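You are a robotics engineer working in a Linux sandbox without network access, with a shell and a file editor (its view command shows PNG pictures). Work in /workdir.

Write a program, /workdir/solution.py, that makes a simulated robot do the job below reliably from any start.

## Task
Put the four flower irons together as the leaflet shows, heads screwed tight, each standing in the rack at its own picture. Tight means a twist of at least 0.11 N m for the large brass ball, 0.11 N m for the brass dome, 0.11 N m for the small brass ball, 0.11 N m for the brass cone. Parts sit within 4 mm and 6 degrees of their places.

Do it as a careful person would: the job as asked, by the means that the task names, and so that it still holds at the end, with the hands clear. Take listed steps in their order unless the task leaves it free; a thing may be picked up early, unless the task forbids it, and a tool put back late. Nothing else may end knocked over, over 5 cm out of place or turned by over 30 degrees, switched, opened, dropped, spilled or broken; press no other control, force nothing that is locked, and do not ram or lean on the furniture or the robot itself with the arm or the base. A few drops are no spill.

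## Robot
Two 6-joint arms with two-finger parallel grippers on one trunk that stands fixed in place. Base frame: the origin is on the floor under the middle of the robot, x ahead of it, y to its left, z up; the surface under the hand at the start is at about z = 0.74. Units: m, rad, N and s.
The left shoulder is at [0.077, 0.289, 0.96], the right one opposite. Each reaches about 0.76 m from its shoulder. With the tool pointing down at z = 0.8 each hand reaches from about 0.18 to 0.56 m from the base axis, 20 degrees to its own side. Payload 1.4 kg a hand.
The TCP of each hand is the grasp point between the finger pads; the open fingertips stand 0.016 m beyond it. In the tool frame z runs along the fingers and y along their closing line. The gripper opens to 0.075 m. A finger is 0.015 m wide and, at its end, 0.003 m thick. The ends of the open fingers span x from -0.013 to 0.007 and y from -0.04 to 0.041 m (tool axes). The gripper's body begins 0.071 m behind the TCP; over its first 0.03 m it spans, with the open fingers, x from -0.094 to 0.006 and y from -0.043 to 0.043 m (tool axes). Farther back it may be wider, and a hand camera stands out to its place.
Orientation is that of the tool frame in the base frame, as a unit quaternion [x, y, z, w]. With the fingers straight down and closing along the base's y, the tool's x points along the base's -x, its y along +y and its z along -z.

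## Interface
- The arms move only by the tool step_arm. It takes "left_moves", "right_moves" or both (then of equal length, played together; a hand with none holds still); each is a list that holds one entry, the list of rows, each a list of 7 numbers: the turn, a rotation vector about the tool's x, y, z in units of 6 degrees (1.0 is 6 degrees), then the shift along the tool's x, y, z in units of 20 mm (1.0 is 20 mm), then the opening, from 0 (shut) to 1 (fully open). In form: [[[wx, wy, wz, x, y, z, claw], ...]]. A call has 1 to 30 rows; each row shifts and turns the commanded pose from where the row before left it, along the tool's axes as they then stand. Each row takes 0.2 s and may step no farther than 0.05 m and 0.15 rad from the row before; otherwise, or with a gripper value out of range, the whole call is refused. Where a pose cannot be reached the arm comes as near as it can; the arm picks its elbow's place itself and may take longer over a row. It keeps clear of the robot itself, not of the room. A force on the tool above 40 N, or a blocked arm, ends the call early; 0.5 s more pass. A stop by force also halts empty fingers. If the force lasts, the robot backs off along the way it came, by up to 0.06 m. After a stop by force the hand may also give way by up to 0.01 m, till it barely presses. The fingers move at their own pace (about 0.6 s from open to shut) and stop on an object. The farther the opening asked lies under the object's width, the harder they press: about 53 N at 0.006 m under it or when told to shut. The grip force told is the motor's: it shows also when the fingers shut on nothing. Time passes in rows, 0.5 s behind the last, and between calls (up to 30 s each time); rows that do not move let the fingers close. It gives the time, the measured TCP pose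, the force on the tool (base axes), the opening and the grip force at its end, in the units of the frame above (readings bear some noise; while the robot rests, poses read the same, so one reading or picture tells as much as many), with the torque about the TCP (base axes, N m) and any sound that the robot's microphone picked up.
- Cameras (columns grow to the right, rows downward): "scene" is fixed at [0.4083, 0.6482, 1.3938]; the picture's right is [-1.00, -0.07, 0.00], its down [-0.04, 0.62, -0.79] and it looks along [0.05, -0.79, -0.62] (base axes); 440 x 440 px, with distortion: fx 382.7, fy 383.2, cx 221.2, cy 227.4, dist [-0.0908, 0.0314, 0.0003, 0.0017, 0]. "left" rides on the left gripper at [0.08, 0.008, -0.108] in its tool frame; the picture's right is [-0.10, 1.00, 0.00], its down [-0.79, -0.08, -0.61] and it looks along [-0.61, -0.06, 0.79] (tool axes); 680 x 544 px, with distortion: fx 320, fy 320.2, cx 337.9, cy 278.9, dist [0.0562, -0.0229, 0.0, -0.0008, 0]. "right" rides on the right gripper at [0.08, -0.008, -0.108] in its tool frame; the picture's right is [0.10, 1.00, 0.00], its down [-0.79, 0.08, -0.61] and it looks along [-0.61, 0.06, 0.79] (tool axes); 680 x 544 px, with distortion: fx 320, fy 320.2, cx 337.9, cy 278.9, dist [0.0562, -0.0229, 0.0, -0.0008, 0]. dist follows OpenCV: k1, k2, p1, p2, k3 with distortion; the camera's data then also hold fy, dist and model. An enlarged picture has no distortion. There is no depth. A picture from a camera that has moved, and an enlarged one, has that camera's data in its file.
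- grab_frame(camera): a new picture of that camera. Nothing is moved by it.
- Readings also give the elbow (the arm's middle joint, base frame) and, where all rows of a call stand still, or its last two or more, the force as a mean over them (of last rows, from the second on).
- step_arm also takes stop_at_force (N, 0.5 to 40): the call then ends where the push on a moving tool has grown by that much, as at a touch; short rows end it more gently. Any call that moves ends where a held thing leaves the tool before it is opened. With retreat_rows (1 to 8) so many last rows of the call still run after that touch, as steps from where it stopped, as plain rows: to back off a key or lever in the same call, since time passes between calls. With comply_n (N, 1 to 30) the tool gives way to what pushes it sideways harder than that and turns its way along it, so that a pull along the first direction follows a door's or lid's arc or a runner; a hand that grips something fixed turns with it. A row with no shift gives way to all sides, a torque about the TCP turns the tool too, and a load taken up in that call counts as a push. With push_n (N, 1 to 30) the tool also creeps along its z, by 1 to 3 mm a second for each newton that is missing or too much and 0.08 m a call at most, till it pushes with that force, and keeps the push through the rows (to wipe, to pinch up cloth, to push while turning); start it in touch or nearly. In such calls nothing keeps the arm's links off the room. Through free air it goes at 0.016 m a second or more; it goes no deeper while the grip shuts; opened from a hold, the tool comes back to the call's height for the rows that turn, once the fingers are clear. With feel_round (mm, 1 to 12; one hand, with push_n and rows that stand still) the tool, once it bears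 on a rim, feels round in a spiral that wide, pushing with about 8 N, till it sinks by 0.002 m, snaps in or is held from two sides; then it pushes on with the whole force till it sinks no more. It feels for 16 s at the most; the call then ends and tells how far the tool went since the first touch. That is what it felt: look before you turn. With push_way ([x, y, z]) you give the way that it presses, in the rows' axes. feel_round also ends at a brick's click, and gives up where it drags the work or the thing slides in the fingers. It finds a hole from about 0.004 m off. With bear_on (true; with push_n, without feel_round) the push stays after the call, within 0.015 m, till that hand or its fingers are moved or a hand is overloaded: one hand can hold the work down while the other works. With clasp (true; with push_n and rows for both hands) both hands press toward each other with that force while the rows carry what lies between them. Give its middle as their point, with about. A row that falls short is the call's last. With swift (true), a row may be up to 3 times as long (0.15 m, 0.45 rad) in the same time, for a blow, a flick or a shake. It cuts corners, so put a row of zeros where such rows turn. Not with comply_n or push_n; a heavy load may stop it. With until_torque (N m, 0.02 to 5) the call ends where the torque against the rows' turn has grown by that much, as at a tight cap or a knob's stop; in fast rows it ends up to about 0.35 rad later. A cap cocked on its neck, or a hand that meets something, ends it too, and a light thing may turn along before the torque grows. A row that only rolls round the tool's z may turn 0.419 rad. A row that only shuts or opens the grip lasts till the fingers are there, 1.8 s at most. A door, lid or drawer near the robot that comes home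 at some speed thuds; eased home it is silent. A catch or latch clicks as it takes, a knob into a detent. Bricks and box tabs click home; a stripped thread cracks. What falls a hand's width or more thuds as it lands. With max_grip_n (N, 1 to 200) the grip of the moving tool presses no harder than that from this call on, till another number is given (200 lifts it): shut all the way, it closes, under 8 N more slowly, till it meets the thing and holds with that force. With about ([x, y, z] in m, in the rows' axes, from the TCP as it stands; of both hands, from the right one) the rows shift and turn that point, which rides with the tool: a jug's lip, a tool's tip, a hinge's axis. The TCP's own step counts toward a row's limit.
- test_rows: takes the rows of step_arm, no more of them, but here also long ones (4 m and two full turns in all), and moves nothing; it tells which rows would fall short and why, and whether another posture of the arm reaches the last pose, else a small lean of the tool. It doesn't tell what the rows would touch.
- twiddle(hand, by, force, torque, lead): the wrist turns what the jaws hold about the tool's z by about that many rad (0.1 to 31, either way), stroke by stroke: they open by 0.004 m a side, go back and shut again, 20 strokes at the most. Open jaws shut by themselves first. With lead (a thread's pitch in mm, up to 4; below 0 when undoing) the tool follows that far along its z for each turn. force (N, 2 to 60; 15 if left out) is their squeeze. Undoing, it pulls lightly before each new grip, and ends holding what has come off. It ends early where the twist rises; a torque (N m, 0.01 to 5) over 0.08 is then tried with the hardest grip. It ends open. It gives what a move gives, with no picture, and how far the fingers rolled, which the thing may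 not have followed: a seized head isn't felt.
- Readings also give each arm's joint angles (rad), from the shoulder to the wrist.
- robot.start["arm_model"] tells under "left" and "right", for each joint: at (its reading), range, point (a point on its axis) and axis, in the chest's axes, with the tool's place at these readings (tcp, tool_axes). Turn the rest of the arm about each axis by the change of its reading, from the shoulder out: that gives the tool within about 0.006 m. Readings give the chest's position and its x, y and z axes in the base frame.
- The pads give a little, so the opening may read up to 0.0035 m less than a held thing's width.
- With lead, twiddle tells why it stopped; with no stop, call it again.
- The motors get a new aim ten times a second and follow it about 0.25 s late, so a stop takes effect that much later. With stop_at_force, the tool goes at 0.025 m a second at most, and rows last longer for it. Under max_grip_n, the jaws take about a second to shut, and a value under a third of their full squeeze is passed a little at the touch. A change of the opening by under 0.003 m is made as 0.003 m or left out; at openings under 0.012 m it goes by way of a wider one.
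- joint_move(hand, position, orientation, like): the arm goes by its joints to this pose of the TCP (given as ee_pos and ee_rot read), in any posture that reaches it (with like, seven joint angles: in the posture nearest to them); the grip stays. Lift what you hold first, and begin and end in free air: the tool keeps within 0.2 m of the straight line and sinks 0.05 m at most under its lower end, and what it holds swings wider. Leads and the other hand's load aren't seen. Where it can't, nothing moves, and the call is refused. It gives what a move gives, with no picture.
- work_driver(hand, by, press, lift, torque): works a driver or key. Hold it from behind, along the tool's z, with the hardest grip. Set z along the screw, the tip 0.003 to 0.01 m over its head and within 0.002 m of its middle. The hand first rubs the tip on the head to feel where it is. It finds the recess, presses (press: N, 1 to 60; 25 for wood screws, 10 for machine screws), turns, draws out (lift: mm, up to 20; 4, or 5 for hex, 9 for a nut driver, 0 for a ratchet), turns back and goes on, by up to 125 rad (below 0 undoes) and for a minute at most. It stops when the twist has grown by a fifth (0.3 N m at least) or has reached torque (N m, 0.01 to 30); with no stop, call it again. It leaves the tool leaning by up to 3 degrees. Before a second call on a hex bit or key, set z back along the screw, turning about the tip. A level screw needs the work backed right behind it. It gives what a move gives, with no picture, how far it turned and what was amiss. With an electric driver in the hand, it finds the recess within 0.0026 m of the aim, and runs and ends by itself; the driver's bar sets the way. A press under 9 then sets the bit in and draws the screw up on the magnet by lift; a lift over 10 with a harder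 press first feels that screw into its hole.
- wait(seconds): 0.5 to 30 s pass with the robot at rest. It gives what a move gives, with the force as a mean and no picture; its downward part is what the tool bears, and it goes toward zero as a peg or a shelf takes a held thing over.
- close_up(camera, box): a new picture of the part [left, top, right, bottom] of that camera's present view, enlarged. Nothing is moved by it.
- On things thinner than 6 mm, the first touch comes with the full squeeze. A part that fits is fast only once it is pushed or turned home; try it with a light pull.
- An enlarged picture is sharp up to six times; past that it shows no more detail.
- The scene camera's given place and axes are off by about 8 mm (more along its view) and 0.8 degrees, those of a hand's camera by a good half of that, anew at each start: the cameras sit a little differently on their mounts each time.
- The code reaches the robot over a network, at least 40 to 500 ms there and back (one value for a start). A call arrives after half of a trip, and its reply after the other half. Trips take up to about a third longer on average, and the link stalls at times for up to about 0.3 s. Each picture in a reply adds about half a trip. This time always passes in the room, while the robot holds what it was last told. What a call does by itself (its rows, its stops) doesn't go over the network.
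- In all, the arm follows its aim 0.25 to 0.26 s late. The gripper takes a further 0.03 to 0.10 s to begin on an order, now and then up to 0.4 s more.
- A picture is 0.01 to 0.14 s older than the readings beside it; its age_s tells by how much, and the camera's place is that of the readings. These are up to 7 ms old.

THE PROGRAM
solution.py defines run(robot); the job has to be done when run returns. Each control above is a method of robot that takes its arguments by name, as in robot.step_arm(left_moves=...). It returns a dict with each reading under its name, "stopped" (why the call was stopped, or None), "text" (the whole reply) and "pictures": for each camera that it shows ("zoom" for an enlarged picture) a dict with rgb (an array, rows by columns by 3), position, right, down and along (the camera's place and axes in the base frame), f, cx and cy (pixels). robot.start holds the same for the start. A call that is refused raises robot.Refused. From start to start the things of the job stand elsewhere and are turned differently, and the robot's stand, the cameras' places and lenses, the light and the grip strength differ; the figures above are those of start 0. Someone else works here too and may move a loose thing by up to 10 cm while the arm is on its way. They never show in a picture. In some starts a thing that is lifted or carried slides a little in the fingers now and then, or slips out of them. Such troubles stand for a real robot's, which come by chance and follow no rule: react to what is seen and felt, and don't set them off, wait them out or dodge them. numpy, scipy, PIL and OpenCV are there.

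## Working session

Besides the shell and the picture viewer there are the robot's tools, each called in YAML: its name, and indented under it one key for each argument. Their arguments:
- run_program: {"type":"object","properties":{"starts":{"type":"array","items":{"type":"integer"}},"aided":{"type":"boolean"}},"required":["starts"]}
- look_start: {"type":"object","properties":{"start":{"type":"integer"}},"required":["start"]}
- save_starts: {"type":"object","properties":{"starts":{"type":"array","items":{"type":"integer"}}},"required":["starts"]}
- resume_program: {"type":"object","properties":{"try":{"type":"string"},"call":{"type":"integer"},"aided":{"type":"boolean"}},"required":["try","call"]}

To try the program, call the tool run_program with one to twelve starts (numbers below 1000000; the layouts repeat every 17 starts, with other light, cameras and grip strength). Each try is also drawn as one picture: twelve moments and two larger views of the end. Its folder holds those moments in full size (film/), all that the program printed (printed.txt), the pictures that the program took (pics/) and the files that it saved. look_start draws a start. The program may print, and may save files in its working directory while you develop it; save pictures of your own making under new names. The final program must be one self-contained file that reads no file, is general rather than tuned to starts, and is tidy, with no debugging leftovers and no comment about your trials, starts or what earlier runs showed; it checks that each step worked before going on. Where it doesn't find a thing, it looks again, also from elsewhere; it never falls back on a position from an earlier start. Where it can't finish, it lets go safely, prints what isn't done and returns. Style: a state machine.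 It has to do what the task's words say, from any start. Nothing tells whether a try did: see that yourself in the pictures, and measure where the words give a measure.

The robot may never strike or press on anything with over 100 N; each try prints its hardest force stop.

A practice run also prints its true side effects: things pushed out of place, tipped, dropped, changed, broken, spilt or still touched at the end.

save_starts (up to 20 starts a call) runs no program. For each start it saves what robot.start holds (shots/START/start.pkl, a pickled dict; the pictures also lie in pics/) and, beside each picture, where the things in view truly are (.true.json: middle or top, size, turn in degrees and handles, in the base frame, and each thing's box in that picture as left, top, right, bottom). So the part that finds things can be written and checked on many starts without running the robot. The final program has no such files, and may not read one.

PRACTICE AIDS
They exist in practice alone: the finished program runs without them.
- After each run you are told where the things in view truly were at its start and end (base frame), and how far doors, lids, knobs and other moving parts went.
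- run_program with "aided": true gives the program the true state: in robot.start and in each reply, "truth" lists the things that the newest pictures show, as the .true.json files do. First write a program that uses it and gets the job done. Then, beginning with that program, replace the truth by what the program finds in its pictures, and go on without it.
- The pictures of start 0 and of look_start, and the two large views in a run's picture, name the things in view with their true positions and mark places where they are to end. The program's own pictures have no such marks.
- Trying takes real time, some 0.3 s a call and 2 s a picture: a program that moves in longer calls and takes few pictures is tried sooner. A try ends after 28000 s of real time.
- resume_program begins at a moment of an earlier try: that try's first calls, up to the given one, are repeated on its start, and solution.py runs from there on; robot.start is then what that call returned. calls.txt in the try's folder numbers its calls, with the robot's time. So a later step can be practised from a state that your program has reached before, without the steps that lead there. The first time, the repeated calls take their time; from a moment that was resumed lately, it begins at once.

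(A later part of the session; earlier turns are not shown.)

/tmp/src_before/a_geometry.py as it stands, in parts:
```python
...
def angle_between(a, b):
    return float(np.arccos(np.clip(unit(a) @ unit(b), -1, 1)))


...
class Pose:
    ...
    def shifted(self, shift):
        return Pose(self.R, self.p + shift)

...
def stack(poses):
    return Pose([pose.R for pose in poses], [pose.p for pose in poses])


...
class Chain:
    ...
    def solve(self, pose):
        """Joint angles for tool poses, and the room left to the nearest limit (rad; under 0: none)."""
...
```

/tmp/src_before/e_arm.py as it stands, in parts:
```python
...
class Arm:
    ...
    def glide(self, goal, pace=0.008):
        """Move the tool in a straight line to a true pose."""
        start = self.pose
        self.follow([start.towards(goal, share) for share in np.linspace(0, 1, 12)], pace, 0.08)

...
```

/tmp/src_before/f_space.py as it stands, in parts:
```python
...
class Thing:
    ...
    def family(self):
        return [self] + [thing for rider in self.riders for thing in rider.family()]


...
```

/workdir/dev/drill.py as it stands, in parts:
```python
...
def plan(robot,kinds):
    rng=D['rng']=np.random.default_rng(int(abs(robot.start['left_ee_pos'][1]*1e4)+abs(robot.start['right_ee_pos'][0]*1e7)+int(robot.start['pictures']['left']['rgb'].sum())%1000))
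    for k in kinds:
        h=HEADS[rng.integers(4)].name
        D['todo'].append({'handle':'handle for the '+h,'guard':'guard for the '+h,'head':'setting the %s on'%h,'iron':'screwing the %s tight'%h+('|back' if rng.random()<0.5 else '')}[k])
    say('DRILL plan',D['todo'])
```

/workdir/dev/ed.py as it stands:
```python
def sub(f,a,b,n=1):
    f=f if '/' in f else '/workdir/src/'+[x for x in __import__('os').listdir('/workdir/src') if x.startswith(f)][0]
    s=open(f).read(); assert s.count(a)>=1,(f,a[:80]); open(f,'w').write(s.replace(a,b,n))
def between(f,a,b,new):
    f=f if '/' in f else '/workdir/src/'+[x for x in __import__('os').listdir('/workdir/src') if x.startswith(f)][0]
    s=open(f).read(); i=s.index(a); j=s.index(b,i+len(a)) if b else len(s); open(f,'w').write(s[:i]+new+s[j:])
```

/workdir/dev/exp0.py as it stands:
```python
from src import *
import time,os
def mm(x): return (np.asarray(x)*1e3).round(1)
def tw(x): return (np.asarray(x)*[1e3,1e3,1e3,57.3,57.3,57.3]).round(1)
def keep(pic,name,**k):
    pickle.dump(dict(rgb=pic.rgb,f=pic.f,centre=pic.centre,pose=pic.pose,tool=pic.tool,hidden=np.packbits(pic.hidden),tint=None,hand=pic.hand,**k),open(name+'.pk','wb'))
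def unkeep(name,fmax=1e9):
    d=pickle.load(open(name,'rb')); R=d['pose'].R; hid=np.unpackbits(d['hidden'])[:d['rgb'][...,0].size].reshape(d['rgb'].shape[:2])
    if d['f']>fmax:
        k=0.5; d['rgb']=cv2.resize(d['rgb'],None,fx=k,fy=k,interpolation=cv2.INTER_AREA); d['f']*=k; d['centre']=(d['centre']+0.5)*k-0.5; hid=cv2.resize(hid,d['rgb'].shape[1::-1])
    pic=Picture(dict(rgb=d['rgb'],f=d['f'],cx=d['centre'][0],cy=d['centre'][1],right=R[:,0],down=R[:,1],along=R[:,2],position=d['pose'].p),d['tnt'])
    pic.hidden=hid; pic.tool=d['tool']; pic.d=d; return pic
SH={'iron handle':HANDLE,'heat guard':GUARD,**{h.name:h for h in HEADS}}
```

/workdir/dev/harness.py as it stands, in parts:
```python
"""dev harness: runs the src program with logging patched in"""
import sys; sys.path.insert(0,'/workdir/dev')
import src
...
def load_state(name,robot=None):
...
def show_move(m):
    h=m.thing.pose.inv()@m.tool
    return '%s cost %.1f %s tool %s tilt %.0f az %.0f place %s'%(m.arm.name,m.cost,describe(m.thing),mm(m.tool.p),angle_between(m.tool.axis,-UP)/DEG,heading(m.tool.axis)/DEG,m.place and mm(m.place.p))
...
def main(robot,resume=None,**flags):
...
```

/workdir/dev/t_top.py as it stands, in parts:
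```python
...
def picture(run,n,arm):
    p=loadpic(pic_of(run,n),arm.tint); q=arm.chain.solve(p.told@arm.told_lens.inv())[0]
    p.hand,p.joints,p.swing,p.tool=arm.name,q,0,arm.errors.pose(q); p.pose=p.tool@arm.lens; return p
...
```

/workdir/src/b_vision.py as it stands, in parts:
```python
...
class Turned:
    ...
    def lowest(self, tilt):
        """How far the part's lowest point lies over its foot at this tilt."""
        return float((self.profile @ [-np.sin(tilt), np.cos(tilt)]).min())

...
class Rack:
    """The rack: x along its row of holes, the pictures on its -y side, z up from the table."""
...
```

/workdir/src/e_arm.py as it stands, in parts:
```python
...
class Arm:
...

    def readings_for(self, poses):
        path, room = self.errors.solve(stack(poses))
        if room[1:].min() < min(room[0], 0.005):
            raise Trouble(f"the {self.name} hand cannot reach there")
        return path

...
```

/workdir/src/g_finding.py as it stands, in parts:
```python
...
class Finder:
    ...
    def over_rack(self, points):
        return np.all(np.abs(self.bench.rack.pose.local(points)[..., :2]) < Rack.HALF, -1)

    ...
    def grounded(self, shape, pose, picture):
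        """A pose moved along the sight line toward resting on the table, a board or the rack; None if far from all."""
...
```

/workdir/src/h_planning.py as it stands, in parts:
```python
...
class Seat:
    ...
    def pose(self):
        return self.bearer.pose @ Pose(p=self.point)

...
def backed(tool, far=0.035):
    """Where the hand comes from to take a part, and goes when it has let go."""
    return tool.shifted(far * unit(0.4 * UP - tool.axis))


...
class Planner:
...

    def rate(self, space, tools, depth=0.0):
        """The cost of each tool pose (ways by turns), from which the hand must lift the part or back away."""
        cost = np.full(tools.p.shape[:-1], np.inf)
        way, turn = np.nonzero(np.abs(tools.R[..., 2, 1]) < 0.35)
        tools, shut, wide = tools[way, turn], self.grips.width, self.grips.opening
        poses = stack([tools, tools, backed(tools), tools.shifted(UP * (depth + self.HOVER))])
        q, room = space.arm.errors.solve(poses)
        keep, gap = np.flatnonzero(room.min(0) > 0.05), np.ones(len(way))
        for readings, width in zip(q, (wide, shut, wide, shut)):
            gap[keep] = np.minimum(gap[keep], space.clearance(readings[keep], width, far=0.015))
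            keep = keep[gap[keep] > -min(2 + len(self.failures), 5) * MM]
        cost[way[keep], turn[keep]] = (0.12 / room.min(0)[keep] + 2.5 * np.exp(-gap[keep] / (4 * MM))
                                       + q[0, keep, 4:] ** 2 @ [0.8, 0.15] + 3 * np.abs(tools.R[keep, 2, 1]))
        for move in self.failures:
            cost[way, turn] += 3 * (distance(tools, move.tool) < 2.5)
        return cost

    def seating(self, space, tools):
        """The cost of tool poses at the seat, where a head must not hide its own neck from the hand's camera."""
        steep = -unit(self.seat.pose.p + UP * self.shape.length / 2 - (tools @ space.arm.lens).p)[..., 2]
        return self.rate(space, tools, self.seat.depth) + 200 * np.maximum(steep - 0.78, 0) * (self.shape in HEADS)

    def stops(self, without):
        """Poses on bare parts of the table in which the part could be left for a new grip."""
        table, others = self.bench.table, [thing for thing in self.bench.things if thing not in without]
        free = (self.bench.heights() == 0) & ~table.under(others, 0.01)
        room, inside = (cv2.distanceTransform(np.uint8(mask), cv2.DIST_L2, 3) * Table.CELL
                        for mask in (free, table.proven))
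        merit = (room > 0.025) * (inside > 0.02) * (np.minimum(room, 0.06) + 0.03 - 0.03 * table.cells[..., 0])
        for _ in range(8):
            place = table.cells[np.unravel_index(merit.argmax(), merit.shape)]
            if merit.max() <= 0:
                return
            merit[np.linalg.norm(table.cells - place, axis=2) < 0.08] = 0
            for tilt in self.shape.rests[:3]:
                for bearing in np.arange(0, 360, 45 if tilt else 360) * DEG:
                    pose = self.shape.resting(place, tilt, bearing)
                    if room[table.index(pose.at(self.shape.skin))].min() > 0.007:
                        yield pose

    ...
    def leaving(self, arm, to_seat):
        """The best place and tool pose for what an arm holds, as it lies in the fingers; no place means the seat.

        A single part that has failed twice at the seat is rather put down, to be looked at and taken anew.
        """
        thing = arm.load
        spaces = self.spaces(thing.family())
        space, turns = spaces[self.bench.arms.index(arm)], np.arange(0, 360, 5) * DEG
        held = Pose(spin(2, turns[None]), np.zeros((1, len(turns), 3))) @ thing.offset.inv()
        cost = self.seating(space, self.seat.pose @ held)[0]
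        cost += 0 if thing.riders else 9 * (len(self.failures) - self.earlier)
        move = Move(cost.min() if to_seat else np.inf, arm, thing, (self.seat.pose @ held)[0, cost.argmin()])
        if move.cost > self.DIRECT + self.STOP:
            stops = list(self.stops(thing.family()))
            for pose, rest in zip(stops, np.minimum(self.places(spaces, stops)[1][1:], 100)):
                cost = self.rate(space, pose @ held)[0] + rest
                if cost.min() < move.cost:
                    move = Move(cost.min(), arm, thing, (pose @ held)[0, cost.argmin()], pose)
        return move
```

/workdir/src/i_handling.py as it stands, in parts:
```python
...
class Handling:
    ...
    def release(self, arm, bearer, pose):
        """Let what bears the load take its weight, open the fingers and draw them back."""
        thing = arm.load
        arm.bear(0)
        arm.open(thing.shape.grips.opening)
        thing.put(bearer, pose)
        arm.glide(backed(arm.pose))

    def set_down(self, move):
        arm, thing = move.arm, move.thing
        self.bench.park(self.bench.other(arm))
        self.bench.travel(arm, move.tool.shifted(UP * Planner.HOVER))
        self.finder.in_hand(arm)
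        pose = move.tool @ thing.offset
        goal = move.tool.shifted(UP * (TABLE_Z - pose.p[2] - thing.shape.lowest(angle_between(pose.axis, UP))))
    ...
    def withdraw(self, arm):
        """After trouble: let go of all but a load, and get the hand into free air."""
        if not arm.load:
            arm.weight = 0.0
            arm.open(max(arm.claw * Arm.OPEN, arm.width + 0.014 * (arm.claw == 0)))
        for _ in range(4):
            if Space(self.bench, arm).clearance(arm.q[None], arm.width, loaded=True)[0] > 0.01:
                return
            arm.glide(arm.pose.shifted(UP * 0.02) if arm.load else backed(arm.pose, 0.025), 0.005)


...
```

View /workdir/m1.png

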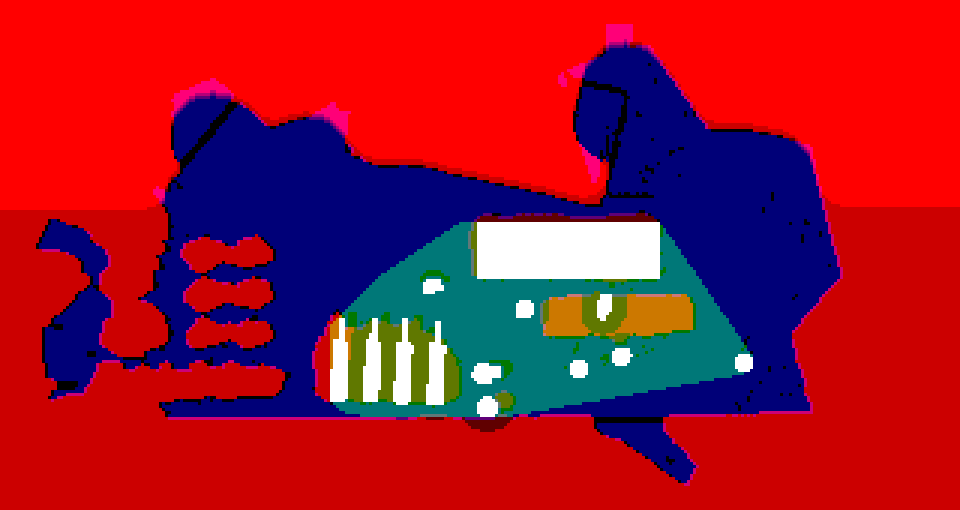

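```bash
cd /workdir && cat > /tmp/e6.py <<'EOF'
import sys; sys.path.insert(0,'/workdir/dev')
from ed import *
sub('h','''                        for mask in (free, table.proven))
        merit = (room > 0.025) * (inside > 0.02) * (np.minimum(room, 0.06) + 0.03 - 0.03 * table.cells[..., 0])
        for _ in range(8):''','''                        for mask in (free, cv2.dilate(table.proven, np.ones((1, 41)))))
        merit = (room > 0.025) * (inside > 0.02) * (np.minimum(room, 0.06) + 0.1 - np.abs(table.cells) @ [0.03, 0.08, 0])
        for _ in range(10):''')
sub('h','''        merit = (room > 0.025) * (inside > 0.02) * (np.minimum(room, 0.06) + 0.1 - np.abs(table.cells) @ [0.03, 0.08, 0])
''','''        central = 0.1 - np.abs(table.cells) @ [0.03, 0.08, 0]
        merit = (room > 0.025) * (inside > 0.02) * (np.minimum(room, 0.06) + central)
''')
sub('e','''    def readings_for(self, poses):''','''    def reaches(self, goal):
        room = self.errors.solve(stack([self.pose, goal]))[1]
        return room[1] >= min(room[0], 0.005)

    def readings_for(self, poses):''')
sub('i','''        thing.put(bearer, pose)
        arm.glide(backed(arm.pose))
''','''        thing.put(bearer, pose)
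        self.back_off(arm, 0.035)

    @staticmethod
    def back_off(arm, far):
        """Draw the open fingers back as usual or, at the end of the arm's range, straight back or up."""
        tool = arm.pose
        arm.glide(max(backed(tool, far), tool.shifted(-far * tool.axis), tool.shifted(far * UP), key=arm.reaches))
''')
sub('i','''            arm.glide(arm.pose.shifted(UP * 0.02) if arm.load else backed(arm.pose, 0.025), 0.005)
''','''            if not arm.load:
                self.back_off(arm, 0.025)
            elif arm.reaches(arm.pose.shifted(UP * 0.02)):
                arm.glide(arm.pose.shifted(UP * 0.02), 0.005)
''')
EOF
python3 /tmp/e6.py; cd dev; cat > t_x.py <<'EOF'
from harness import *
job,d=load_state('/workdir/runs/043_start63/s0113_place.pkl'); b=job.bench; pl=job.planner; arm=job.carrier; thing=arm.load
stops=list(pl.stops(thing.family())); print(len(stops),{tuple(mm(s.at(HANDLE.middle))[:2].tolist()) for s in stops})
t=time.time(); print(show_move(pl.leaving(arm,True)),time.time()-t)
EOF
python3 t_x.py; rm -f log.txt; awk '$1>=1173 && $1<=1180' ../runs/043_start62/log.txt | cut -c1-160; sed -n 1,60p t_plan.py
```

```text
29 {(475.0, -420.0), (535.0, 230.0), (370.0, -315.0), (605.0, 80.0), (335.0, -215.0), (560.0, 150.0), (475.0, 300.0), (555.0, -375.0)}
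left cost 16.6 handle mid [397.5 230.4 780.8] tilt 92 head -3 tool [535.  256.1 759.9] tilt 8 az -90 place [535.  160.5 751.4] 1.7128217220306396
1173 2249.5     fit#673 l brass cone sup 0.97 seen 0.71 [0.5 1.9 1.  0.2 0.6 0. ]
1173 2249.5     fit#674 l guard sup 0.90 seen 0.83 [ 0.7 -0.4  0.6  0.2  0.1  0. ]
1173 2249.5   MEASURE [ 0.2 -0.4 -2.1] sd [0.1 0.1 0.1] tilt [-0.   0.5] true mid-axis [0. 0.] z 912.0 tilt 0 base tilt 0
1173 2249.5  > release
1175 2254.0 TROUBLE the right hand cannot reach there [('place', 167), ('mount', 127), ('release', 41), ('glide', 148), ('follow', 139), ('readings_for', 134)]
1175 2254.0 STATE recover | setting the brass cone on | real 2383
1175 2254.0  > withdraw
1176 2255.2  > withdraw
1178 2259.1     glide r want [  1.1 -21.5  12.8   0.    0.    0. ] miss [-1.6 -6.9 -0.2  0.2 -0.2 -0.5] F [-2.7  0.1  0.6]
1178 2259.1 STATE inspect | setting the brass cone on | real 2385
1178 2259.1  > check_rack
1179 2263.5    sweep r 1 to [ 296.7 -355.1  989.4] miss [-6.7 -4.9  0.6  0.2  0.3 -0.8]
1180 2265.0    sweep l 1 to [490.8  47.6 950.1] miss [ 1.1  1.   4.2 -0.3 -0.6 -0.4]
from harness import *
class Stub: pass
def truth_bench(s,rng):
    r=Stub(); r.start=pickle.load(open(f'/workdir/shots/{s}/start.pkl','rb')); b=Bench(r); T={}
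    for f in glob.glob(f'/workdir/shots/{s}/pics/*.true.json'):
        J=json.load(open(f)); J=J if isinstance(J,list) else J.get('things',J)
        for t in J: T[(t['name'],*t['centre'][:2])]=t
    T=list(T.values()); b.table.bare[:]=True; C=b.table.cells
    for t in T:
        P=Pose(spin(2,t['yaw']*DEG),t['centre'][:2]+[0.74])
        if t['name']=='iron rack': b.rack=Thing(RACK,P); b.things.insert(0,b.rack)
        elif t['name'] in SH:
            sh=SH[t['name']]; tilt=sh.rests[np.abs(sh.rests-t['tilt']*DEG).argmin()]
            Q=sh.resting(P.p,tilt,(t['yaw']+90)*DEG if sh is HANDLE else rng.uniform(-np.pi,np.pi))
            up=t['centre'][2]-Q.at(sh.middle)[2]; b.things.append(Thing(sh,Q.shifted(UP*up*(up>0.003))))
        else: b.table.bare&=~(np.abs(P.local(C)[...,:2])<np.array(t['size'][:2])/2+0.005).all(-1)
    L=b.rack.pose.local(C); b.table.bare&=~((L[...,1]*np.sign(b.rack.pose.R[0,1])>0.08)&(np.abs(L[...,0])<0.2)); b.table.prove(b.things)
    return b
def info(a,tool,thing_pose):
    q,room=a.errors.solve(tool); L=thing_pose.inv()@tool
    return '%s sl%+.0f d%.0f r%.2f'%(a.name[0],np.sign(-L.R[2,0]+1e-9)*angle_between(L.axis,-UP)/DEG,1e3*norm(L.p[:2])/max(np.hypot(*L.axis[:2]),.2),room)
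def do(b,things,grips,seat,log):
    for hop in range(4):
        t0=time.time(); pl=Planner(b,things[0].shape,grips,seat,[])
        m=pl.taking(things)
        if not np.isfinite(m.cost): log.append('%s FAIL'%things[0].shape.name); things[0].put(seat.bearer,seat.pose); return
        a=m.arm; a.q=a.errors.solve(m.tool)[0]; i1=info(a,m.tool,m.thing.pose); m.thing.put(a,m.thing.pose); n=pl.leaving(a,True)
        if m.cost>5.5 or n.place: log.append('%s %.1f [%s]>%s %.0fs'%(m.thing.shape.name.replace('brass ','')[:5],m.cost,i1,'stop' if n.place else 'seat',time.time()-t0))
        if n.place: m.thing.put(None,n.place); things=[m.thing]
        else: m.thing.put(seat.bearer,seat.pose); return
    log.append('LOOP'); m.thing.put(seat.bearer,seat.pose)
if __name__=='__main__':
  for s in map(int,sys.argv[1:]):
    b=truth_bench(s%17,np.random.default_rng(s)); log=[]; loose=lambda sh:[t for t in b.all_of(sh) if not t.bearer]
    far=lambda sh:sorted(range(4),key=lambda k:-norm(Seat.in_rack(b.rack,k).pose.p-np.mean([t.middle for t in loose(sh)],0)))
    for k in far(HANDLE):
        if loose(HANDLE): do(b,loose(HANDLE),HANDLE.grips,Seat.in_rack(b.rack,k),log)
        else: b.things.append(Thing(HANDLE,Pose())); b.things[-1].put(b.rack,Seat.in_rack(b.rack,k).pose)
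    H=[Seat.in_rack(b.rack,k).occupant for k in range(4)]
    for k in far(GUARD):
        if loose(GUARD): do(b,loose(GUARD),GUARD.grips,Seat.on_shaft(H[k],GUARD),log)
    for k in range(4):
        if loose(HEADS[k]): do(b,loose(HEADS[k]),HEADS[k].grips,Seat.on_shaft(H[k],HEADS[k]),log)
        seat=Seat.in_rack(b.rack,k); m=Planner(b,HANDLE,IRON_GRIPS,seat,[]).taking([H[k]])
        if m.cost>4: log.append('IRON %.1f [%s]'%(m.cost,info(m.arm,m.tool,H[k].pose)))
    print(s,' | '.join(log),flush=True)
```

```bash
cd /workdir && cat > /tmp/e7.py <<'EOF'
import sys; sys.path.insert(0,'/workdir/dev')
from ed import *
sub('h','''    def rate(self, space, tools, depth=0.0):
        """The cost of each tool pose (ways by turns), from which the hand must lift the part or back away."""
''','''    def rate(self, space, tools, depth=0.0, grace=0):
        """The cost of each tool pose (ways by turns), from which the hand must lift the part or back away.

        With grace the limits are a little wider, since a part never lies in the fingers quite as planned.
        """
''')
sub('h','''np.flatnonzero(room.min(0) > 0.05), np.ones(len(way))''','''np.flatnonzero(room.min(0) > 0.05 - 0.015 * grace), np.ones(len(way))''')
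sub('h','''-min(2 + len(self.failures), 5) * MM]''','''-min(2 + 1.5 * grace + len(self.failures), 5) * MM]''')
sub('h','''    def seating(self, space, tools):''','''    def seating(self, space, tools, grace=0):''')
sub('h','''        return self.rate(space, tools, self.seat.depth) + 200 * np.maximum(steep - 0.78, 0) * (self.shape in HEADS)''',
'''        hides = 200 * np.maximum(steep - 0.78, 0) * (self.shape in HEADS)
        return self.rate(space, tools, self.seat.depth, grace) + hides''')
sub('h','''self.seating(space, self.seat.pose @ held)[0]''','''self.seating(space, self.seat.pose @ held, 1)[0]''')
EOF
python3 /tmp/e7.py; cd dev; python3 t_x.py; (OMP_NUM_THREADS=1 timeout 560 python3 t_plan.py 0 1 2 3 4 5 6 7 8 > /tmp/p1.txt &  OMP_NUM_THREADS=1 timeout 560 python3 t_plan.py 9 10 11 12 13 14 15 16 > /tmp/p2.txt; wait); cat /tmp/p1.txt /tmp/p2.txt | cut -c1-330; rm -f log.txt
```

```text
29 {(475.0, -420.0), (535.0, 230.0), (370.0, -315.0), (605.0, 80.0), (335.0, -215.0), (560.0, 150.0), (475.0, 300.0), (555.0, -375.0)}
left cost 6.4 handle mid [397.5 230.4 780.8] tilt 92 head -3 tool [ 575.2 -247.7  848. ] tilt 82 az -45 place None 0.030112266540527344
0 handl 7.4 [l sl+86 d10 r0.12]>seat 0s | cone 6.7 [l sl+90 d11 r0.13]>seat 0s
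1 
2 handl 7.1 [l sl+86 d10 r0.27]>seat 0s | IRON 4.7 [r sl+70 d12 r0.43]
3 large 7.5 [l sl+70 d11 r0.33]>seat 0s
4 dome 15.0 [r sl+160 d9 r0.64]>stop 29s
5 cone 7.1 [r sl-80 d9 r0.97]>seat 0s
6 large 7.6 [r sl-80 d9 r0.30]>seat 0s
7 handl 6.0 [l sl+86 d10 r0.84]>seat 0s | small 7.2 [l sl+90 d9 r0.06]>seat 0s
8 large 5.5 [r sl+60 d9 r0.06]>seat 0s
9 small 15.5 [r sl-100 d11 r0.63]>stop 17s
10 
11 small 15.0 [l sl-70 d11 r0.97]>seat 8s | cone 7.2 [r sl-80 d9 r1.19]>seat 0s
12 handl 10.0 [l sl+94 d10 r0.98]>stop 10s | cone 8.4 [r sl-70 d11 r1.01]>seat 0s
13 handl 6.4 [l sl+86 d10 r0.15]>seat 0s | cone 14.3 [r sl-90 d9 r0.92]>stop 25s | IRON 4.1 [r sl+70 d12 r0.54]
14 cone 15.7 [r sl+110 d11 r0.15]>stop 26s
15 handl 7.9 [l sl+86 d10 r0.14]>seat 1s | handl 10.2 [r sl+98 d10 r0.50]>stop 4s | IRON 4.8 [r sl+70 d12 r0.48] | IRON 5.4 [r sl+65 d12 r0.93]
16 
```

```bash
cd /workdir && grep -B14 "handle is no longer" runs/043_start63/log.txt | grep -v "CHECK [gbls]" | cut -c1-190; echo; grep -B12 -m1 "guard is no longer" runs/043_start61/log.txt | cut -c1-190; echo; grep -B18 "do not get round" runs/043_start60/log.txt | cut -c1-190
```

```text
 416  604.9 CHECK handle mid [552.6 -81.8 834.7] tilt 55 head 123 err [-1.6  5.1 -3.3] true tilt 38 yaw -156.0
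 416  604.9 STATE choose | handle for the brass dome | real 626
 416  604.9   plan handle for the brass dome right cost 1.6 handle mid [552.6 -81.8 834.7] tilt 55 head 123 tool [554.3 -89.5 839.3] tilt 16 az 25 place None
 416  604.9 STATE pick | handle for the brass dome | real 626
 416  604.9  > approach
 418  611.5    sweep r 1 to [551.8 -94.4 874.8] miss [-3.9  2.  -1.3 -0.3  0.2  0.7]
 418  611.5  > find_again
 419  611.5     fit#934 r handle sup 0.92 seen 0.92 [ 0.9 -6.   3.3 15.3  5.7  5.2]
 419  611.5     fit#935 r handle sup 0.54 seen 1.00 [-0.9 -3.4  2.6 10.2  4.9  2.5]
 419  611.5     fit#936 r handle sup 0.53 seen 1.00 [-4.2 -4.6  7.9  2.2  1.   4. ]
 419  611.5     fit#937 r handle sup 0.68 seen 0.96 [-1.9  0.1  6.3 22.6 10.1  7. ]
 419  611.5     fit#938 r handle sup 0.50 seen 1.00 [-3.2  8.8 -4.8 16.   8.2  6.8]
 419  611.5     fit#939 r handle sup 0.60 seen 0.65 [-0.7 -3.   8.7 10.2  4.9  2.4]
 419  611.5 TROUBLE the handle is no longer where it lay [('pick', 141)]
--
 489  719.0 CHECK handle mid [554.2 -88.  841.4] tilt 44 head 135 err [-0.1 -1.1  3.4] true tilt 38 yaw -156.0
 489  719.0 STATE choose | handle for the brass dome | real 746
 489  719.0   plan handle for the brass dome right cost 1.8 handle mid [554.2 -88.  841.4] tilt 44 head 135 tool [558.3 -96.3 844.4] tilt 21 az 80 place None
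 489  719.0 STATE pick | handle for the brass dome | real 746
 489  719.0  > approach
 491  725.4    sweep r 1 to [ 557.6 -109.   882.1] miss [-0.9  4.  -3.8 -0.1  0.2  0.7]
 491  725.4  > find_again
 492  725.4     fit#1173 r handle sup 0.94 seen 0.98 [-1.3  3.2 -3.5  2.4  3.5 -0.8]
 492  725.4     fit#1174 r handle sup 0.61 seen 0.96 [-2.9  3.   4.2 18.6 11.7  3.5]
 492  725.4     fit#1175 r handle sup 0.00 seen 0.00 [0. 0. 0. 0. 0. 0.]
 492  725.4     fit#1176 r handle sup 0.00 seen 0.00 [0. 0. 0. 0. 0. 0.]
 492  725.4     fit#1177 r handle sup 0.52 seen 0.83 [-1.6  3.9 -6.3 -3.9 -1.9 -2. ]
 492  725.4     fit#1178 r handle sup 0.38 seen 1.00 [-0.8 -0.6 -1.8  1.7  0.9  1.1]
 492  725.4 TROUBLE the handle is no longer where it lay [('pick', 141)]

 278  510.4   MEASURE [  0.5   0.3 -34.8] sd [0.1 0.8 0.3] tilt [ 0.2 -0.2] true mid-axis [0.7 0.8] z 822.0 tilt 0 base tilt 0
 278  510.4 STATE choose | handle for the small brass ball | real 414
 279  517.4    sweep l 1 to [286.2 360.5 991.2] miss [ 3.8 -0.5 -1.2  0.4 -0.1  0.5]
 280  522.8    sweep r 2 to [ 289.9 -357.1  985.7] miss [ 0.  -2.9  4.3  0.1 -0.   0. ]
 280  522.8   plan guard for the large brass ball left cost 1.6 guard mid [ 407.4 -101.3  755.9] tilt 0 head -44 tool [404.9 -99.6 766.5] tilt 50 az -34 place None
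 280  522.8 STATE pick | guard for the large brass ball | real 420
 280  522.8  > approach
 282  530.0    sweep l 2 to [386.9 -86.2 799.2] miss [ 1.  -1.9 -4.3 -0.2  0.  -0.1]
 282  530.0  > find_again
 283  530.0     fit#203 l guard sup 0.00 seen 0.00 [0. 0. 0. 0. 0. 0.]
 283  530.0     fit#204 l guard sup 0.00 seen 0.00 [0. 0. 0. 0. 0. 0.]
 283  530.0     fit#205 l guard sup 0.00 seen 0.00 [0. 0. 0. 0. 0. 0.]
 283  530.0 TROUBLE the guard is no longer where it lay [('pick', 141)]

 234  364.5    sweep l 1 to [291.5 359.3 989.1] miss [-1.4  0.8  0.9  0.1  0.1  0.4]
 235  369.3    sweep r 2 to [ 290.5 -358.   989. ] miss [-0.6 -2.   1.   0.4 -0.5 -0.3]
 235  369.3   plan handle for the brass dome right cost 5.5 handle mid [ 484.5 -178.3  752.2] tilt 90 head -72 tool [ 479.7 -174.4  761.2] tilt 31 az 71 place None
 235  369.3 STATE pick | handle for the brass dome | real 324
 235  369.3  > approach
 237  373.6    sweep r 1 to [ 475.7 -188.1  795.4] miss [-0.5  1.2 -2.   0.3  0.3  0.2]
 237  373.6  > find_again
 238  373.6     fit#183 r handle sup 0.95 seen 1.00 [0.  0.4 0.8 0.5 0.2 0.4]
 238  373.6     fit#184 r handle sup 0.95 seen 1.00 [ 0.3 -0.1 -2.5  0.6  0.2  0.7]
 238  373.6     fit#185 r handle sup 0.95 seen 1.00 [  8.3  -0.4 -24.4  19.6   6.6   4.9]
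 238  373.6     fit#186 r handle sup 0.77 seen 1.00 [  4.9   4.4 -21.5 -15.3  -5.1  -4.5]
 238  373.6  > grasp
 239  376.7     glide r want [  4.   14.6 -34.   -2.8  -0.7  -0.7] miss [ 0.7  3.3 -7.6 -0.6 -0.4  0.2] F [-5.  -3.4  5.9]
 240  378.5     nudge r want [ 0.7  3.3 -7.6 -0.6 -0.4  0.2] got [ 0.3  0.4 -0.5  0.   0.  -0.2] F [-5.8 -5.3  9.1]
 241  379.6     nudge r want [ 0.4  2.9 -7.  -0.6 -0.4  0.4] got [ 0.1  0.7 -1.  -0.1 -0.2 -0.2] F [-7.7 -7.4 13.3]
 242  380.8     nudge r want [ 0.3  2.3 -6.1 -0.5 -0.3  0.6] got [-0.4 -0.  -0.5 -0.2  0.1  0.5] F [-11.5  -9.1  14.9]
 243  382.1     nudge r want [ 0.7  2.3 -5.5 -0.3 -0.4  0.1] got [ 0.2  0.5 -0.7 -0.  -0.   0.1] F [-14.  -10.   19.5]
 243  382.1    settle r [ 0.7  3.3 -7.6 -0.6 -0.4  0.2] -> [ 0.5  1.8 -4.8 -0.3 -0.4  0. ] F [-14.  -10.   19.5] T [-0.55 -0.98 -0.93] w 36.0
 243  382.1 TROUBLE the fingers do not get round the handle [('pick', 150), ('grasp', 20)]
```

```bash
cd /workdir && cat > /tmp/e8.py <<'EOF'
import sys; sys.path.insert(0,'/workdir/dev')
from ed import *
between('g','    def grounded(','        else:\n            mask = np.ones','''    def grounded(self, shape, pose, picture):
        """A pose moved along the sight line toward resting on the table or a board; None if it is far from both.

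        A part that has fallen on the rack may also stick in a hole, and is taken as it is seen.
        """
        height = pose.p[2] + shape.lowest(angle_between(pose.axis, UP)) - TABLE_Z
        if self.scattered and self.over_rack(pose.at(shape.middle)):
            return pose if Rack.FLOOR + 0.01 < height < Rack.TOP + 0.018 else None
        if not -0.008 < height < 0.018:
            return None
        way = pose.at(shape.middle) - picture.pose.p
        if shape is HANDLE:
            level = 0.006 * (height > 0.003)
''')
EOF
python3 /tmp/e8.py; sed -n '/def grounded/,/def identify/p' src/g*.py; cat > solution.py <<'EOF'
import sys; sys.path.insert(0,'/workdir/dev')
from drill import *
def run(robot):
    N=[0]
    def stop(s,n):
        N[0]+=n=='recover'
        return N[0]>=11 or s.setbacks[s.step]>=6
    plan(robot,['guard','head','iron','iron'])
    main(robot,stop=stop)
EOF
cp solution.py dev/sol_drill.py
```

```text
    def grounded(self, shape, pose, picture):
        """A pose moved along the sight line toward resting on the table or a board; None if it is far from both.

        A part that has fallen on the rack may also stick in a hole, and is taken as it is seen.
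        """
        height = pose.p[2] + shape.lowest(angle_between(pose.axis, UP)) - TABLE_Z
        if self.scattered and self.over_rack(pose.at(shape.middle)):
            return pose if Rack.FLOOR + 0.01 < height < Rack.TOP + 0.018 else None
        if not -0.008 < height < 0.018:
            return None
        way = pose.at(shape.middle) - picture.pose.p
        if shape is HANDLE:
            level = 0.006 * (height > 0.003)
        else:
            mask = np.ones(picture.hidden.shape, np.uint8)
            cv2.fillConvexPoly(mask, cv2.convexHull(np.int32(picture.project(pose.at(shape.skin)))), 0)
            out = cv2.distanceTransform(mask, cv2.DIST_L2, 3) * norm(way) / picture.f
            wood = picture.stuff("wood")[(out > 2 * MM) & (out < 7 * MM) & (picture.hidden == 0)]
            level = Table.BOARD * (wood.sum() / (1 + len(wood)) + 40 * height > 0.56)
        return along(pose.p + 0.6 * (level - height) * unit(way) / min(unit(way)[2], -0.5), pose.axis)

    def identify(self, arm, shapes, place, thing=None):
```

run_program:
  starts: [64,65,66,67,68,72]
  aided: true

```text
start 64: the program ran to its end; ended at 2605 s after 1709 calls; force stops 0; side effects: none; picture: runs/044_start64/film.png
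truly, at the start (base frame, m): iron rack middle [0.6, -0.061, 0.764], turned -87.0 degrees; iron handle middle [0.452, 0.255, 0.757], turned -91.0 degrees; heat guard middle [0.409, -0.235, 0.757], turned 93.0 degrees; iron handle middle [0.451, 0.2, 0.757], turned -91.0 degrees; heat guard middle [0.424, -0.001, 0.757], turned 164.0 degrees; iron handle middle [0.45, 0.148, 0.757], turned -91.0 degrees; heat guard middle [0.399, -0.361, 0.757], turned 144.0 degrees; iron handle middle [0.448, 0.093, 0.757], turned -91.0 degrees; heat guard middle [0.379, -0.288, 0.757], turned 7.0 degrees; large brass ball middle [0.494, -0.03, 0.754], turned -165.0 degrees; brass dome middle [0.636, -0.303, 0.755], turned -110.0 degrees; small brass ball middle [0.321, 0.014, 0.749], turned 173.0 degrees; brass cone middle [0.39, -0.168, 0.749], turned 147.0 degrees; peg board middle [0.468, -0.21, 0.748], turned -90.0 degrees; handle rest middle [0.429, 0.175, 0.745], turned -91.0 degrees; stem sleeve middle [0.364, 0.35, 0.759], turned -90.0 degrees
truly, at the end (base frame, m): iron rack middle [0.6, -0.061, 0.764], turned -87.0 degrees; iron handle middle [0.606, -0.166, 0.822], turned -146.0 degrees; heat guard middle [0.556, -0.132, 0.753], turned 84.0 degrees; iron handle middle [0.602, -0.096, 0.822], turned -139.0 degrees; heat guard middle [0.594, 0.045, 0.869], turned 172.0 degrees; iron handle middle [0.599, -0.025, 0.822], turned -110.0 degrees; heat guard middle [0.598, -0.026, 0.869], turned -175.0 degrees; iron handle middle [0.595, 0.045, 0.822], turned -66.0 degrees; heat guard middle [0.602, -0.096, 0.869], turned 44.0 degrees; large brass ball middle [0.494, -0.03, 0.754], turned -165.0 degrees; brass dome middle [0.636, -0.303, 0.755], turned -110.0 degrees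; small brass ball middle [0.321, 0.014, 0.749], turned 173.0 degrees; brass cone middle [0.39, -0.168, 0.749], turned 147.0 degrees; stem sleeve middle [0.364, 0.35, 0.759], turned -90.0 degrees; flower heart middle [0.364, 0.4, 0.756], turned -90.0 degrees; calyx middle [0.364, 0.45, 0.754], turned -90.0 degrees
guard for the brass dome: drill: dropped
guard for the brass cone: the guard is no longer where it lay
guard for the brass cone: no grip brings the guard to its seat
guard for the brass cone: the part is not to be found
guard for the brass cone: no grip brings the guard to its seat
guard for the brass cone: no grip brings the guard to its seat
guard for the brass cone: no grip brings the guard to its seat

start 65: the program ran to its end; ended at 2467 s after 1768 calls; force stops 0; side effects: none; picture: runs/044_start65/film.png
truly, at the start (base frame, m): iron rack middle [0.552, -0.066, 0.764], turned 92.0 degrees; iron handle middle [0.389, 0.225, 0.757], turned -94.0 degrees; heat guard middle [0.44, -0.076, 0.757], turned -144.0 degrees; iron handle middle [0.385, 0.171, 0.757], turned -94.0 degrees; heat guard middle [0.365, -0.439, 0.757], turned -91.0 degrees; iron handle middle [0.381, 0.119, 0.757], turned -94.0 degrees; heat guard middle [0.317, -0.173, 0.757], turned 113.0 degrees; iron handle middle [0.377, 0.064, 0.757], turned -94.0 degrees; heat guard middle [0.599, -0.362, 0.757], turned -71.0 degrees; large brass ball middle [0.473, -0.422, 0.754], turned 90.0 degrees; brass dome middle [0.278, -0.266, 0.755], turned 69.0 degrees; small brass ball middle [0.283, -0.034, 0.749], turned -57.0 degrees; brass cone middle [0.611, -0.303, 0.749], turned -75.0 degrees; handle rest middle [0.362, 0.146, 0.745], turned -94.0 degrees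; peg board middle [0.418, -0.26, 0.748], turned -90.0 degrees; stem sleeve middle [0.314, 0.3, 0.759], turned -90.0 degrees
truly, at the end (base frame, m): iron rack middle [0.552, -0.066, 0.764], turned 92.0 degrees; iron handle middle [0.497, -0.126, 0.799], turned -110.0 degrees; heat guard middle [0.547, 0.039, 0.869], turned -128.0 degrees; iron handle middle [0.556, -0.17, 0.822], turned 111.0 degrees; heat guard middle [0.545, -0.143, 0.801], turned -109.0 degrees; iron handle middle [0.55, -0.031, 0.822], turned -118.0 degrees; heat guard middle [0.556, -0.171, 0.869], turned 32.0 degrees; iron handle middle [0.547, 0.039, 0.822], turned -164.0 degrees; heat guard middle [0.55, -0.03, 0.869], turned -48.0 degrees; large brass ball middle [0.556, -0.17, 0.907], turned 35.0 degrees; brass dome middle [0.575, -0.154, 0.803], turned -105.0 degrees; small brass ball middle [0.283, -0.034, 0.749], turned -57.0 degrees; brass cone middle [0.611, -0.303, 0.749], turned -75.0 degrees; flower heart middle [0.314, 0.35, 0.756], turned -90.0 degrees; stem sleeve middle [0.314, 0.3, 0.759], turned -90.0 degrees; small parts board middle [0.314, 0.425, 0.747], turned -90.0 degrees
guard for the brass cone: drill: dropped
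screwing the large brass ball tight: drill: dropped
handle for the large brass ball: the handle is no longer where it lay
guard for the large brass ball: no grip brings the guard to its seat
setting the large brass ball on: the large brass ball is no longer where it lay
setting the brass dome on: the brass dome is no longer where it lay
screwing the brass dome tight: drill: dropped
screwing the brass dome tight: the right camera finds no view
handle for the brass dome: the handle is no longer where it lay
handle for the brass dome: the right camera finds no view
handle for the brass dome: no grip brings the handle to its seat

start 66: the program ran to its end; ended at 3046 s after 1574 calls; force stops 0; side effects: none; picture: runs/044_start66/film.png
truly, at the start (base frame, m): iron rack middle [0.599, -0.108, 0.764], turned 92.0 degrees; iron handle middle [0.446, 0.15, 0.757], turned -87.0 degrees; heat guard middle [0.39, -0.299, 0.757], turned -68.0 degrees; iron handle middle [0.449, 0.096, 0.757], turned -87.0 degrees; heat guard middle [0.626, -0.377, 0.757], turned 5.0 degrees; iron handle middle [0.452, 0.044, 0.757], turned -87.0 degrees; heat guard middle [0.389, -0.362, 0.757], turned -4.0 degrees; iron handle middle [0.454, -0.011, 0.757], turned -87.0 degrees; heat guard middle [0.341, -0.172, 0.757], turned 82.0 degrees; large brass ball middle [0.396, -0.13, 0.754], turned -109.0 degrees; brass dome middle [0.451, -0.278, 0.763], turned 160.0 degrees; small brass ball middle [0.454, -0.087, 0.749], turned 116.0 degrees; brass cone middle [0.373, -0.235, 0.749], turned -98.0 degrees; handle rest middle [0.429, 0.069, 0.745], turned -87.0 degrees; stem sleeve middle [0.364, 0.3, 0.759], turned -90.0 degrees; peg board middle [0.46,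 -0.242, 0.748], turned -88.0 degrees
truly, at the end (base frame, m): iron rack middle [0.599, -0.108, 0.764], turned 92.0 degrees; iron handle middle [0.604, -0.212, 0.822], turned 24.0 degrees; heat guard middle [0.599, -0.072, 0.869], turned -19.0 degrees; iron handle middle [0.601, -0.143, 0.822], turned 96.0 degrees; heat guard middle [0.597, -0.002, 0.869], turned 3.0 degrees; iron handle middle [0.599, -0.072, 0.822], turned -120.0 degrees; heat guard middle [0.601, -0.143, 0.869], turned -118.0 degrees; iron handle middle [0.596, -0.003, 0.822], turned -97.0 degrees; heat guard middle [0.604, -0.212, 0.869], turned -150.0 degrees; large brass ball middle [0.604, -0.212, 0.907], turned -41.0 degrees; brass dome middle [0.601, -0.143, 0.901], turned -44.0 degrees; small brass ball middle [0.599, -0.072, 0.901], turned 177.0 degrees; brass cone middle [0.596, -0.003, 0.907], turned -175.0 degrees; flower heart middle [0.364, 0.35, 0.756], turned -90.0 degrees; stem sleeve middle [0.364, 0.3, 0.759], turned -90.0 degrees; calyx middle [0.364, 0.4, 0.754], turned -90.0 degrees
handle for the small brass ball: the hand does not get at the handle
guard for the large brass ball: drill: dropped
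screwing the large brass ball tight: drill: dropped
setting the brass dome on: drill: dropped
screwing the brass dome tight: drill: dropped
All four irons stand in the rack.

start 67: the program ran to its end; ended at 2999 s after 1610 calls; force stops 0; side effects: none; picture: runs/044_start67/film.png
truly, at the start (base frame, m): iron rack middle [0.561, 0.003, 0.764], turned -93.0 degrees; iron handle middle [0.357, 0.301, 0.757], turned -85.0 degrees; heat guard middle [0.377, -0.334, 0.757], turned -176.0 degrees; iron handle middle [0.362, 0.246, 0.757], turned -85.0 degrees; heat guard middle [0.302, -0.263, 0.757], turned -39.0 degrees; iron handle middle [0.367, 0.194, 0.757], turned -85.0 degrees; heat guard middle [0.341, 0.028, 0.757], turned -122.0 degrees; iron handle middle [0.372, 0.14, 0.757], turned -85.0 degrees; heat guard middle [0.362, -0.048, 0.757], turned -89.0 degrees; large brass ball middle [0.531, -0.312, 0.754], turned 3.0 degrees; brass dome middle [0.527, -0.191, 0.755], turned 36.0 degrees; small brass ball middle [0.4, 0.021, 0.749], turned -73.0 degrees; brass cone middle [0.338, -0.159, 0.749], turned -178.0 degrees; peg board middle [0.418, -0.16, 0.748], turned -90.0 degrees; handle rest middle [0.343, 0.218, 0.745], turned -85.0 degrees; stem sleeve middle [0.314, 0.4, 0.759], turned -90.0 degrees
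truly, at the end (base frame, m): iron rack middle [0.561, 0.003, 0.764], turned -93.0 degrees; iron handle middle [0.562, 0.038, 0.822], turned -87.0 degrees; heat guard middle [0.556, -0.101, 0.869], turned 170.0 degrees; iron handle middle [0.556, -0.101, 0.822], turned 49.0 degrees; heat guard middle [0.559, -0.032, 0.869], turned 26.0 degrees; iron handle middle [0.558, -0.032, 0.822], turned -136.0 degrees; heat guard middle [0.563, 0.038, 0.869], turned -65.0 degrees; iron handle middle [0.567, 0.108, 0.822], turned -148.0 degrees; heat guard middle [0.567, 0.109, 0.869], turned -46.0 degrees; large brass ball middle [0.567, 0.108, 0.907], turned 2.0 degrees; brass dome middle [0.562, 0.038, 0.901], turned 87.0 degrees; small brass ball middle [0.558, -0.032, 0.901], turned 122.0 degrees; brass cone middle [0.556, -0.101, 0.907], turned -70.0 degrees; stem sleeve middle [0.314, 0.4, 0.759], turned -90.0 degrees; flower heart middle [0.314, 0.45, 0.756], turned -90.0 degrees; calyx middle [0.314, 0.5, 0.754], turned -90.0 degrees
guard for the large brass ball: drill: dropped
guard for the brass dome: the fingers do not get round the guard
setting the large brass ball on: drill: dropped
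screwing the brass cone tight: drill: dropped
screwing the brass cone tight: drill: dropped
All four irons stand in the rack.

start 68: the program ran to its end; ended at 5558 s after 3893 calls; force stops 0; side effects: iron handle0 on the floor; iron guard2 on the floor; iron cone on the floor; picture: runs/044_start68/film.png
truly, at the start (base frame, m): iron rack middle [0.597, -0.013, 0.764], turned -89.0 degrees; iron handle middle [0.459, 0.218, 0.757], turned -102.0 degrees; heat guard middle [0.338, -0.24, 0.757], turned 10.0 degrees; iron handle middle [0.448, 0.164, 0.757], turned -102.0 degrees; heat guard middle [0.622, -0.266, 0.757], turned -33.0 degrees; iron handle middle [0.438, 0.113, 0.757], turned -102.0 degrees; heat guard middle [0.601, -0.37, 0.757], turned 88.0 degrees; iron handle middle [0.427, 0.059, 0.757], turned -102.0 degrees; heat guard middle [0.493, -0.368, 0.757], turned 124.0 degrees; large brass ball middle [0.434, -0.181, 0.762], turned 20.0 degrees; brass dome middle [0.505, -0.037, 0.755], turned 98.0 degrees; small brass ball middle [0.349, -0.168, 0.749], turned 114.0 degrees; brass cone middle [0.4, -0.013, 0.749], turned -152.0 degrees; handle rest middle [0.422, 0.143, 0.745], turned -102.0 degrees; peg board middle [0.435, -0.178, 0.748], turned -84.0 degrees; stem sleeve middle [0.364, 0.35, 0.759], turned -90.0 degrees
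truly, at the end (base frame, m): iron rack middle [0.597, -0.013, 0.764], turned -89.0 degrees; heat guard middle [0.596, 0.092, 0.869], turned 53.0 degrees; iron handle middle [0.597, 0.021, 0.822], turned -89.0 degrees; heat guard middle [0.599, -0.049, 0.869], turned -12.0 degrees; iron handle middle [0.598, -0.048, 0.822], turned -112.0 degrees; iron handle middle [0.596, 0.092, 0.822], turned -161.0 degrees; heat guard middle [0.597, 0.022, 0.869], turned 167.0 degrees; large brass ball middle [0.596, 0.092, 0.907], turned 15.0 degrees; brass dome middle [0.597, 0.022, 0.901], turned -116.0 degrees; small brass ball middle [0.598, -0.048, 0.901], turned 174.0 degrees; stem sleeve middle [0.364, 0.35, 0.759], turned -90.0 degrees; flower heart middle [0.364, 0.4, 0.756], turned -90.0 degrees; calyx middle [0.364, 0.45, 0.754], turned -90.0 degrees; stem sleeve middle [0.364, 0.5, 0.759], turned -90.0 degrees; small parts board middle [0.364, 0.475, 0.747], turned -90.0 degrees; leaf sprig middle [0.443, 0.405, 0.746], turned -90.0 degrees
guard for the brass dome: drill: dropped
setting the large brass ball on: stopped in row 5 (left hand): the held thing left the tool; the commanded pose is now the measured one
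setting the brass dome on: drill: dropped
screwing the brass dome tight: drill: dropped
screwing the brass dome tight: the left camera finds no view
setting the brass dome on: the part is not to be found
screwing the brass cone tight: drill: dropped
handle for the brass cone: the part is not to be found
handle for the brass cone: the part is not to be found
handle for the brass cone: the part is not to be found
handle for the brass cone: the part is not to be found

start 72: the program ran to its end; ended at 4303 s after 2662 calls; force stops 0; side effects: none; picture: runs/044_start72/film.png
truly, at the start (base frame, m): iron rack middle [0.561, 0.019, 0.764], turned -89.0 degrees; iron handle middle [0.379, 0.311, 0.757], turned -90.0 degrees; heat guard middle [0.481, 0.16, 0.757], turned 179.0 degrees; iron handle middle [0.379, 0.256, 0.757], turned -90.0 degrees; heat guard middle [0.276, 0.232, 0.757], turned 79.0 degrees; iron handle middle [0.379, 0.204, 0.757], turned -90.0 degrees; heat guard middle [0.34, -0.104, 0.757], turned -177.0 degrees; iron handle middle [0.379, 0.149, 0.757], turned -90.0 degrees; heat guard middle [0.295, -0.28, 0.757], turned 15.0 degrees; large brass ball middle [0.528, 0.243, 0.754], turned -31.0 degrees; brass dome middle [0.488, -0.107, 0.754], turned -41.0 degrees; small brass ball middle [0.421, 0.035, 0.749], turned -95.0 degrees; brass cone middle [0.572, -0.291, 0.749], turned -57.0 degrees; handle rest middle [0.358, 0.23, 0.745], turned -90.0 degrees; peg board middle [0.418, -0.11, 0.748], turned -90.0 degrees; stem sleeve middle [0.314, 0.45, 0.759], turned -90.0 degrees
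truly, at the end (base frame, m): iron rack middle [0.561, 0.019, 0.764], turned -89.0 degrees; iron handle middle [0.561, -0.016, 0.822], turned -91.0 degrees; heat guard middle [0.561, 0.053, 0.869], turned -11.0 degrees; iron handle middle [0.514, -0.062, 0.804], turned -74.0 degrees; heat guard middle [0.563, -0.052, 0.798], turned 122.0 degrees; iron handle middle [0.561, 0.054, 0.822], turned -157.0 degrees; heat guard middle [0.56, 0.124, 0.869], turned -138.0 degrees; iron handle middle [0.559, 0.124, 0.822], turned -81.0 degrees; heat guard middle [0.562, -0.017, 0.869], turned 100.0 degrees; large brass ball middle [0.559, 0.124, 0.907], turned -159.0 degrees; small brass ball middle [0.561, -0.016, 0.901], turned -99.0 degrees; brass cone middle [0.601, -0.044, 0.794], turned -81.0 degrees; stem sleeve middle [0.314, 0.45, 0.759], turned -90.0 degrees; handle rest middle [0.358, 0.23, 0.745], turned -90.0 degrees; leaf sprig middle [0.393, 0.505, 0.746], turned -90.0 degrees; leaf sprig middle [0.459, 0.505, 0.746], turned -90.0 degrees
guard for the brass dome: drill: dropped
setting the large brass ball on: the large brass ball is no longer where it lay
setting the large brass ball on: the left hand cannot reach there
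screwing the brass dome tight: drill: dropped
handle for the brass dome: the fingers missed the handle
setting the brass cone on: drill: dropped
screwing the brass cone tight: drill: dropped
handle for the brass cone: the part is not to be found
handle for the brass cone: the right camera finds no view
handle for the brass cone: the handle is no longer where it lay
handle for the brass cone: the right camera finds no view
```

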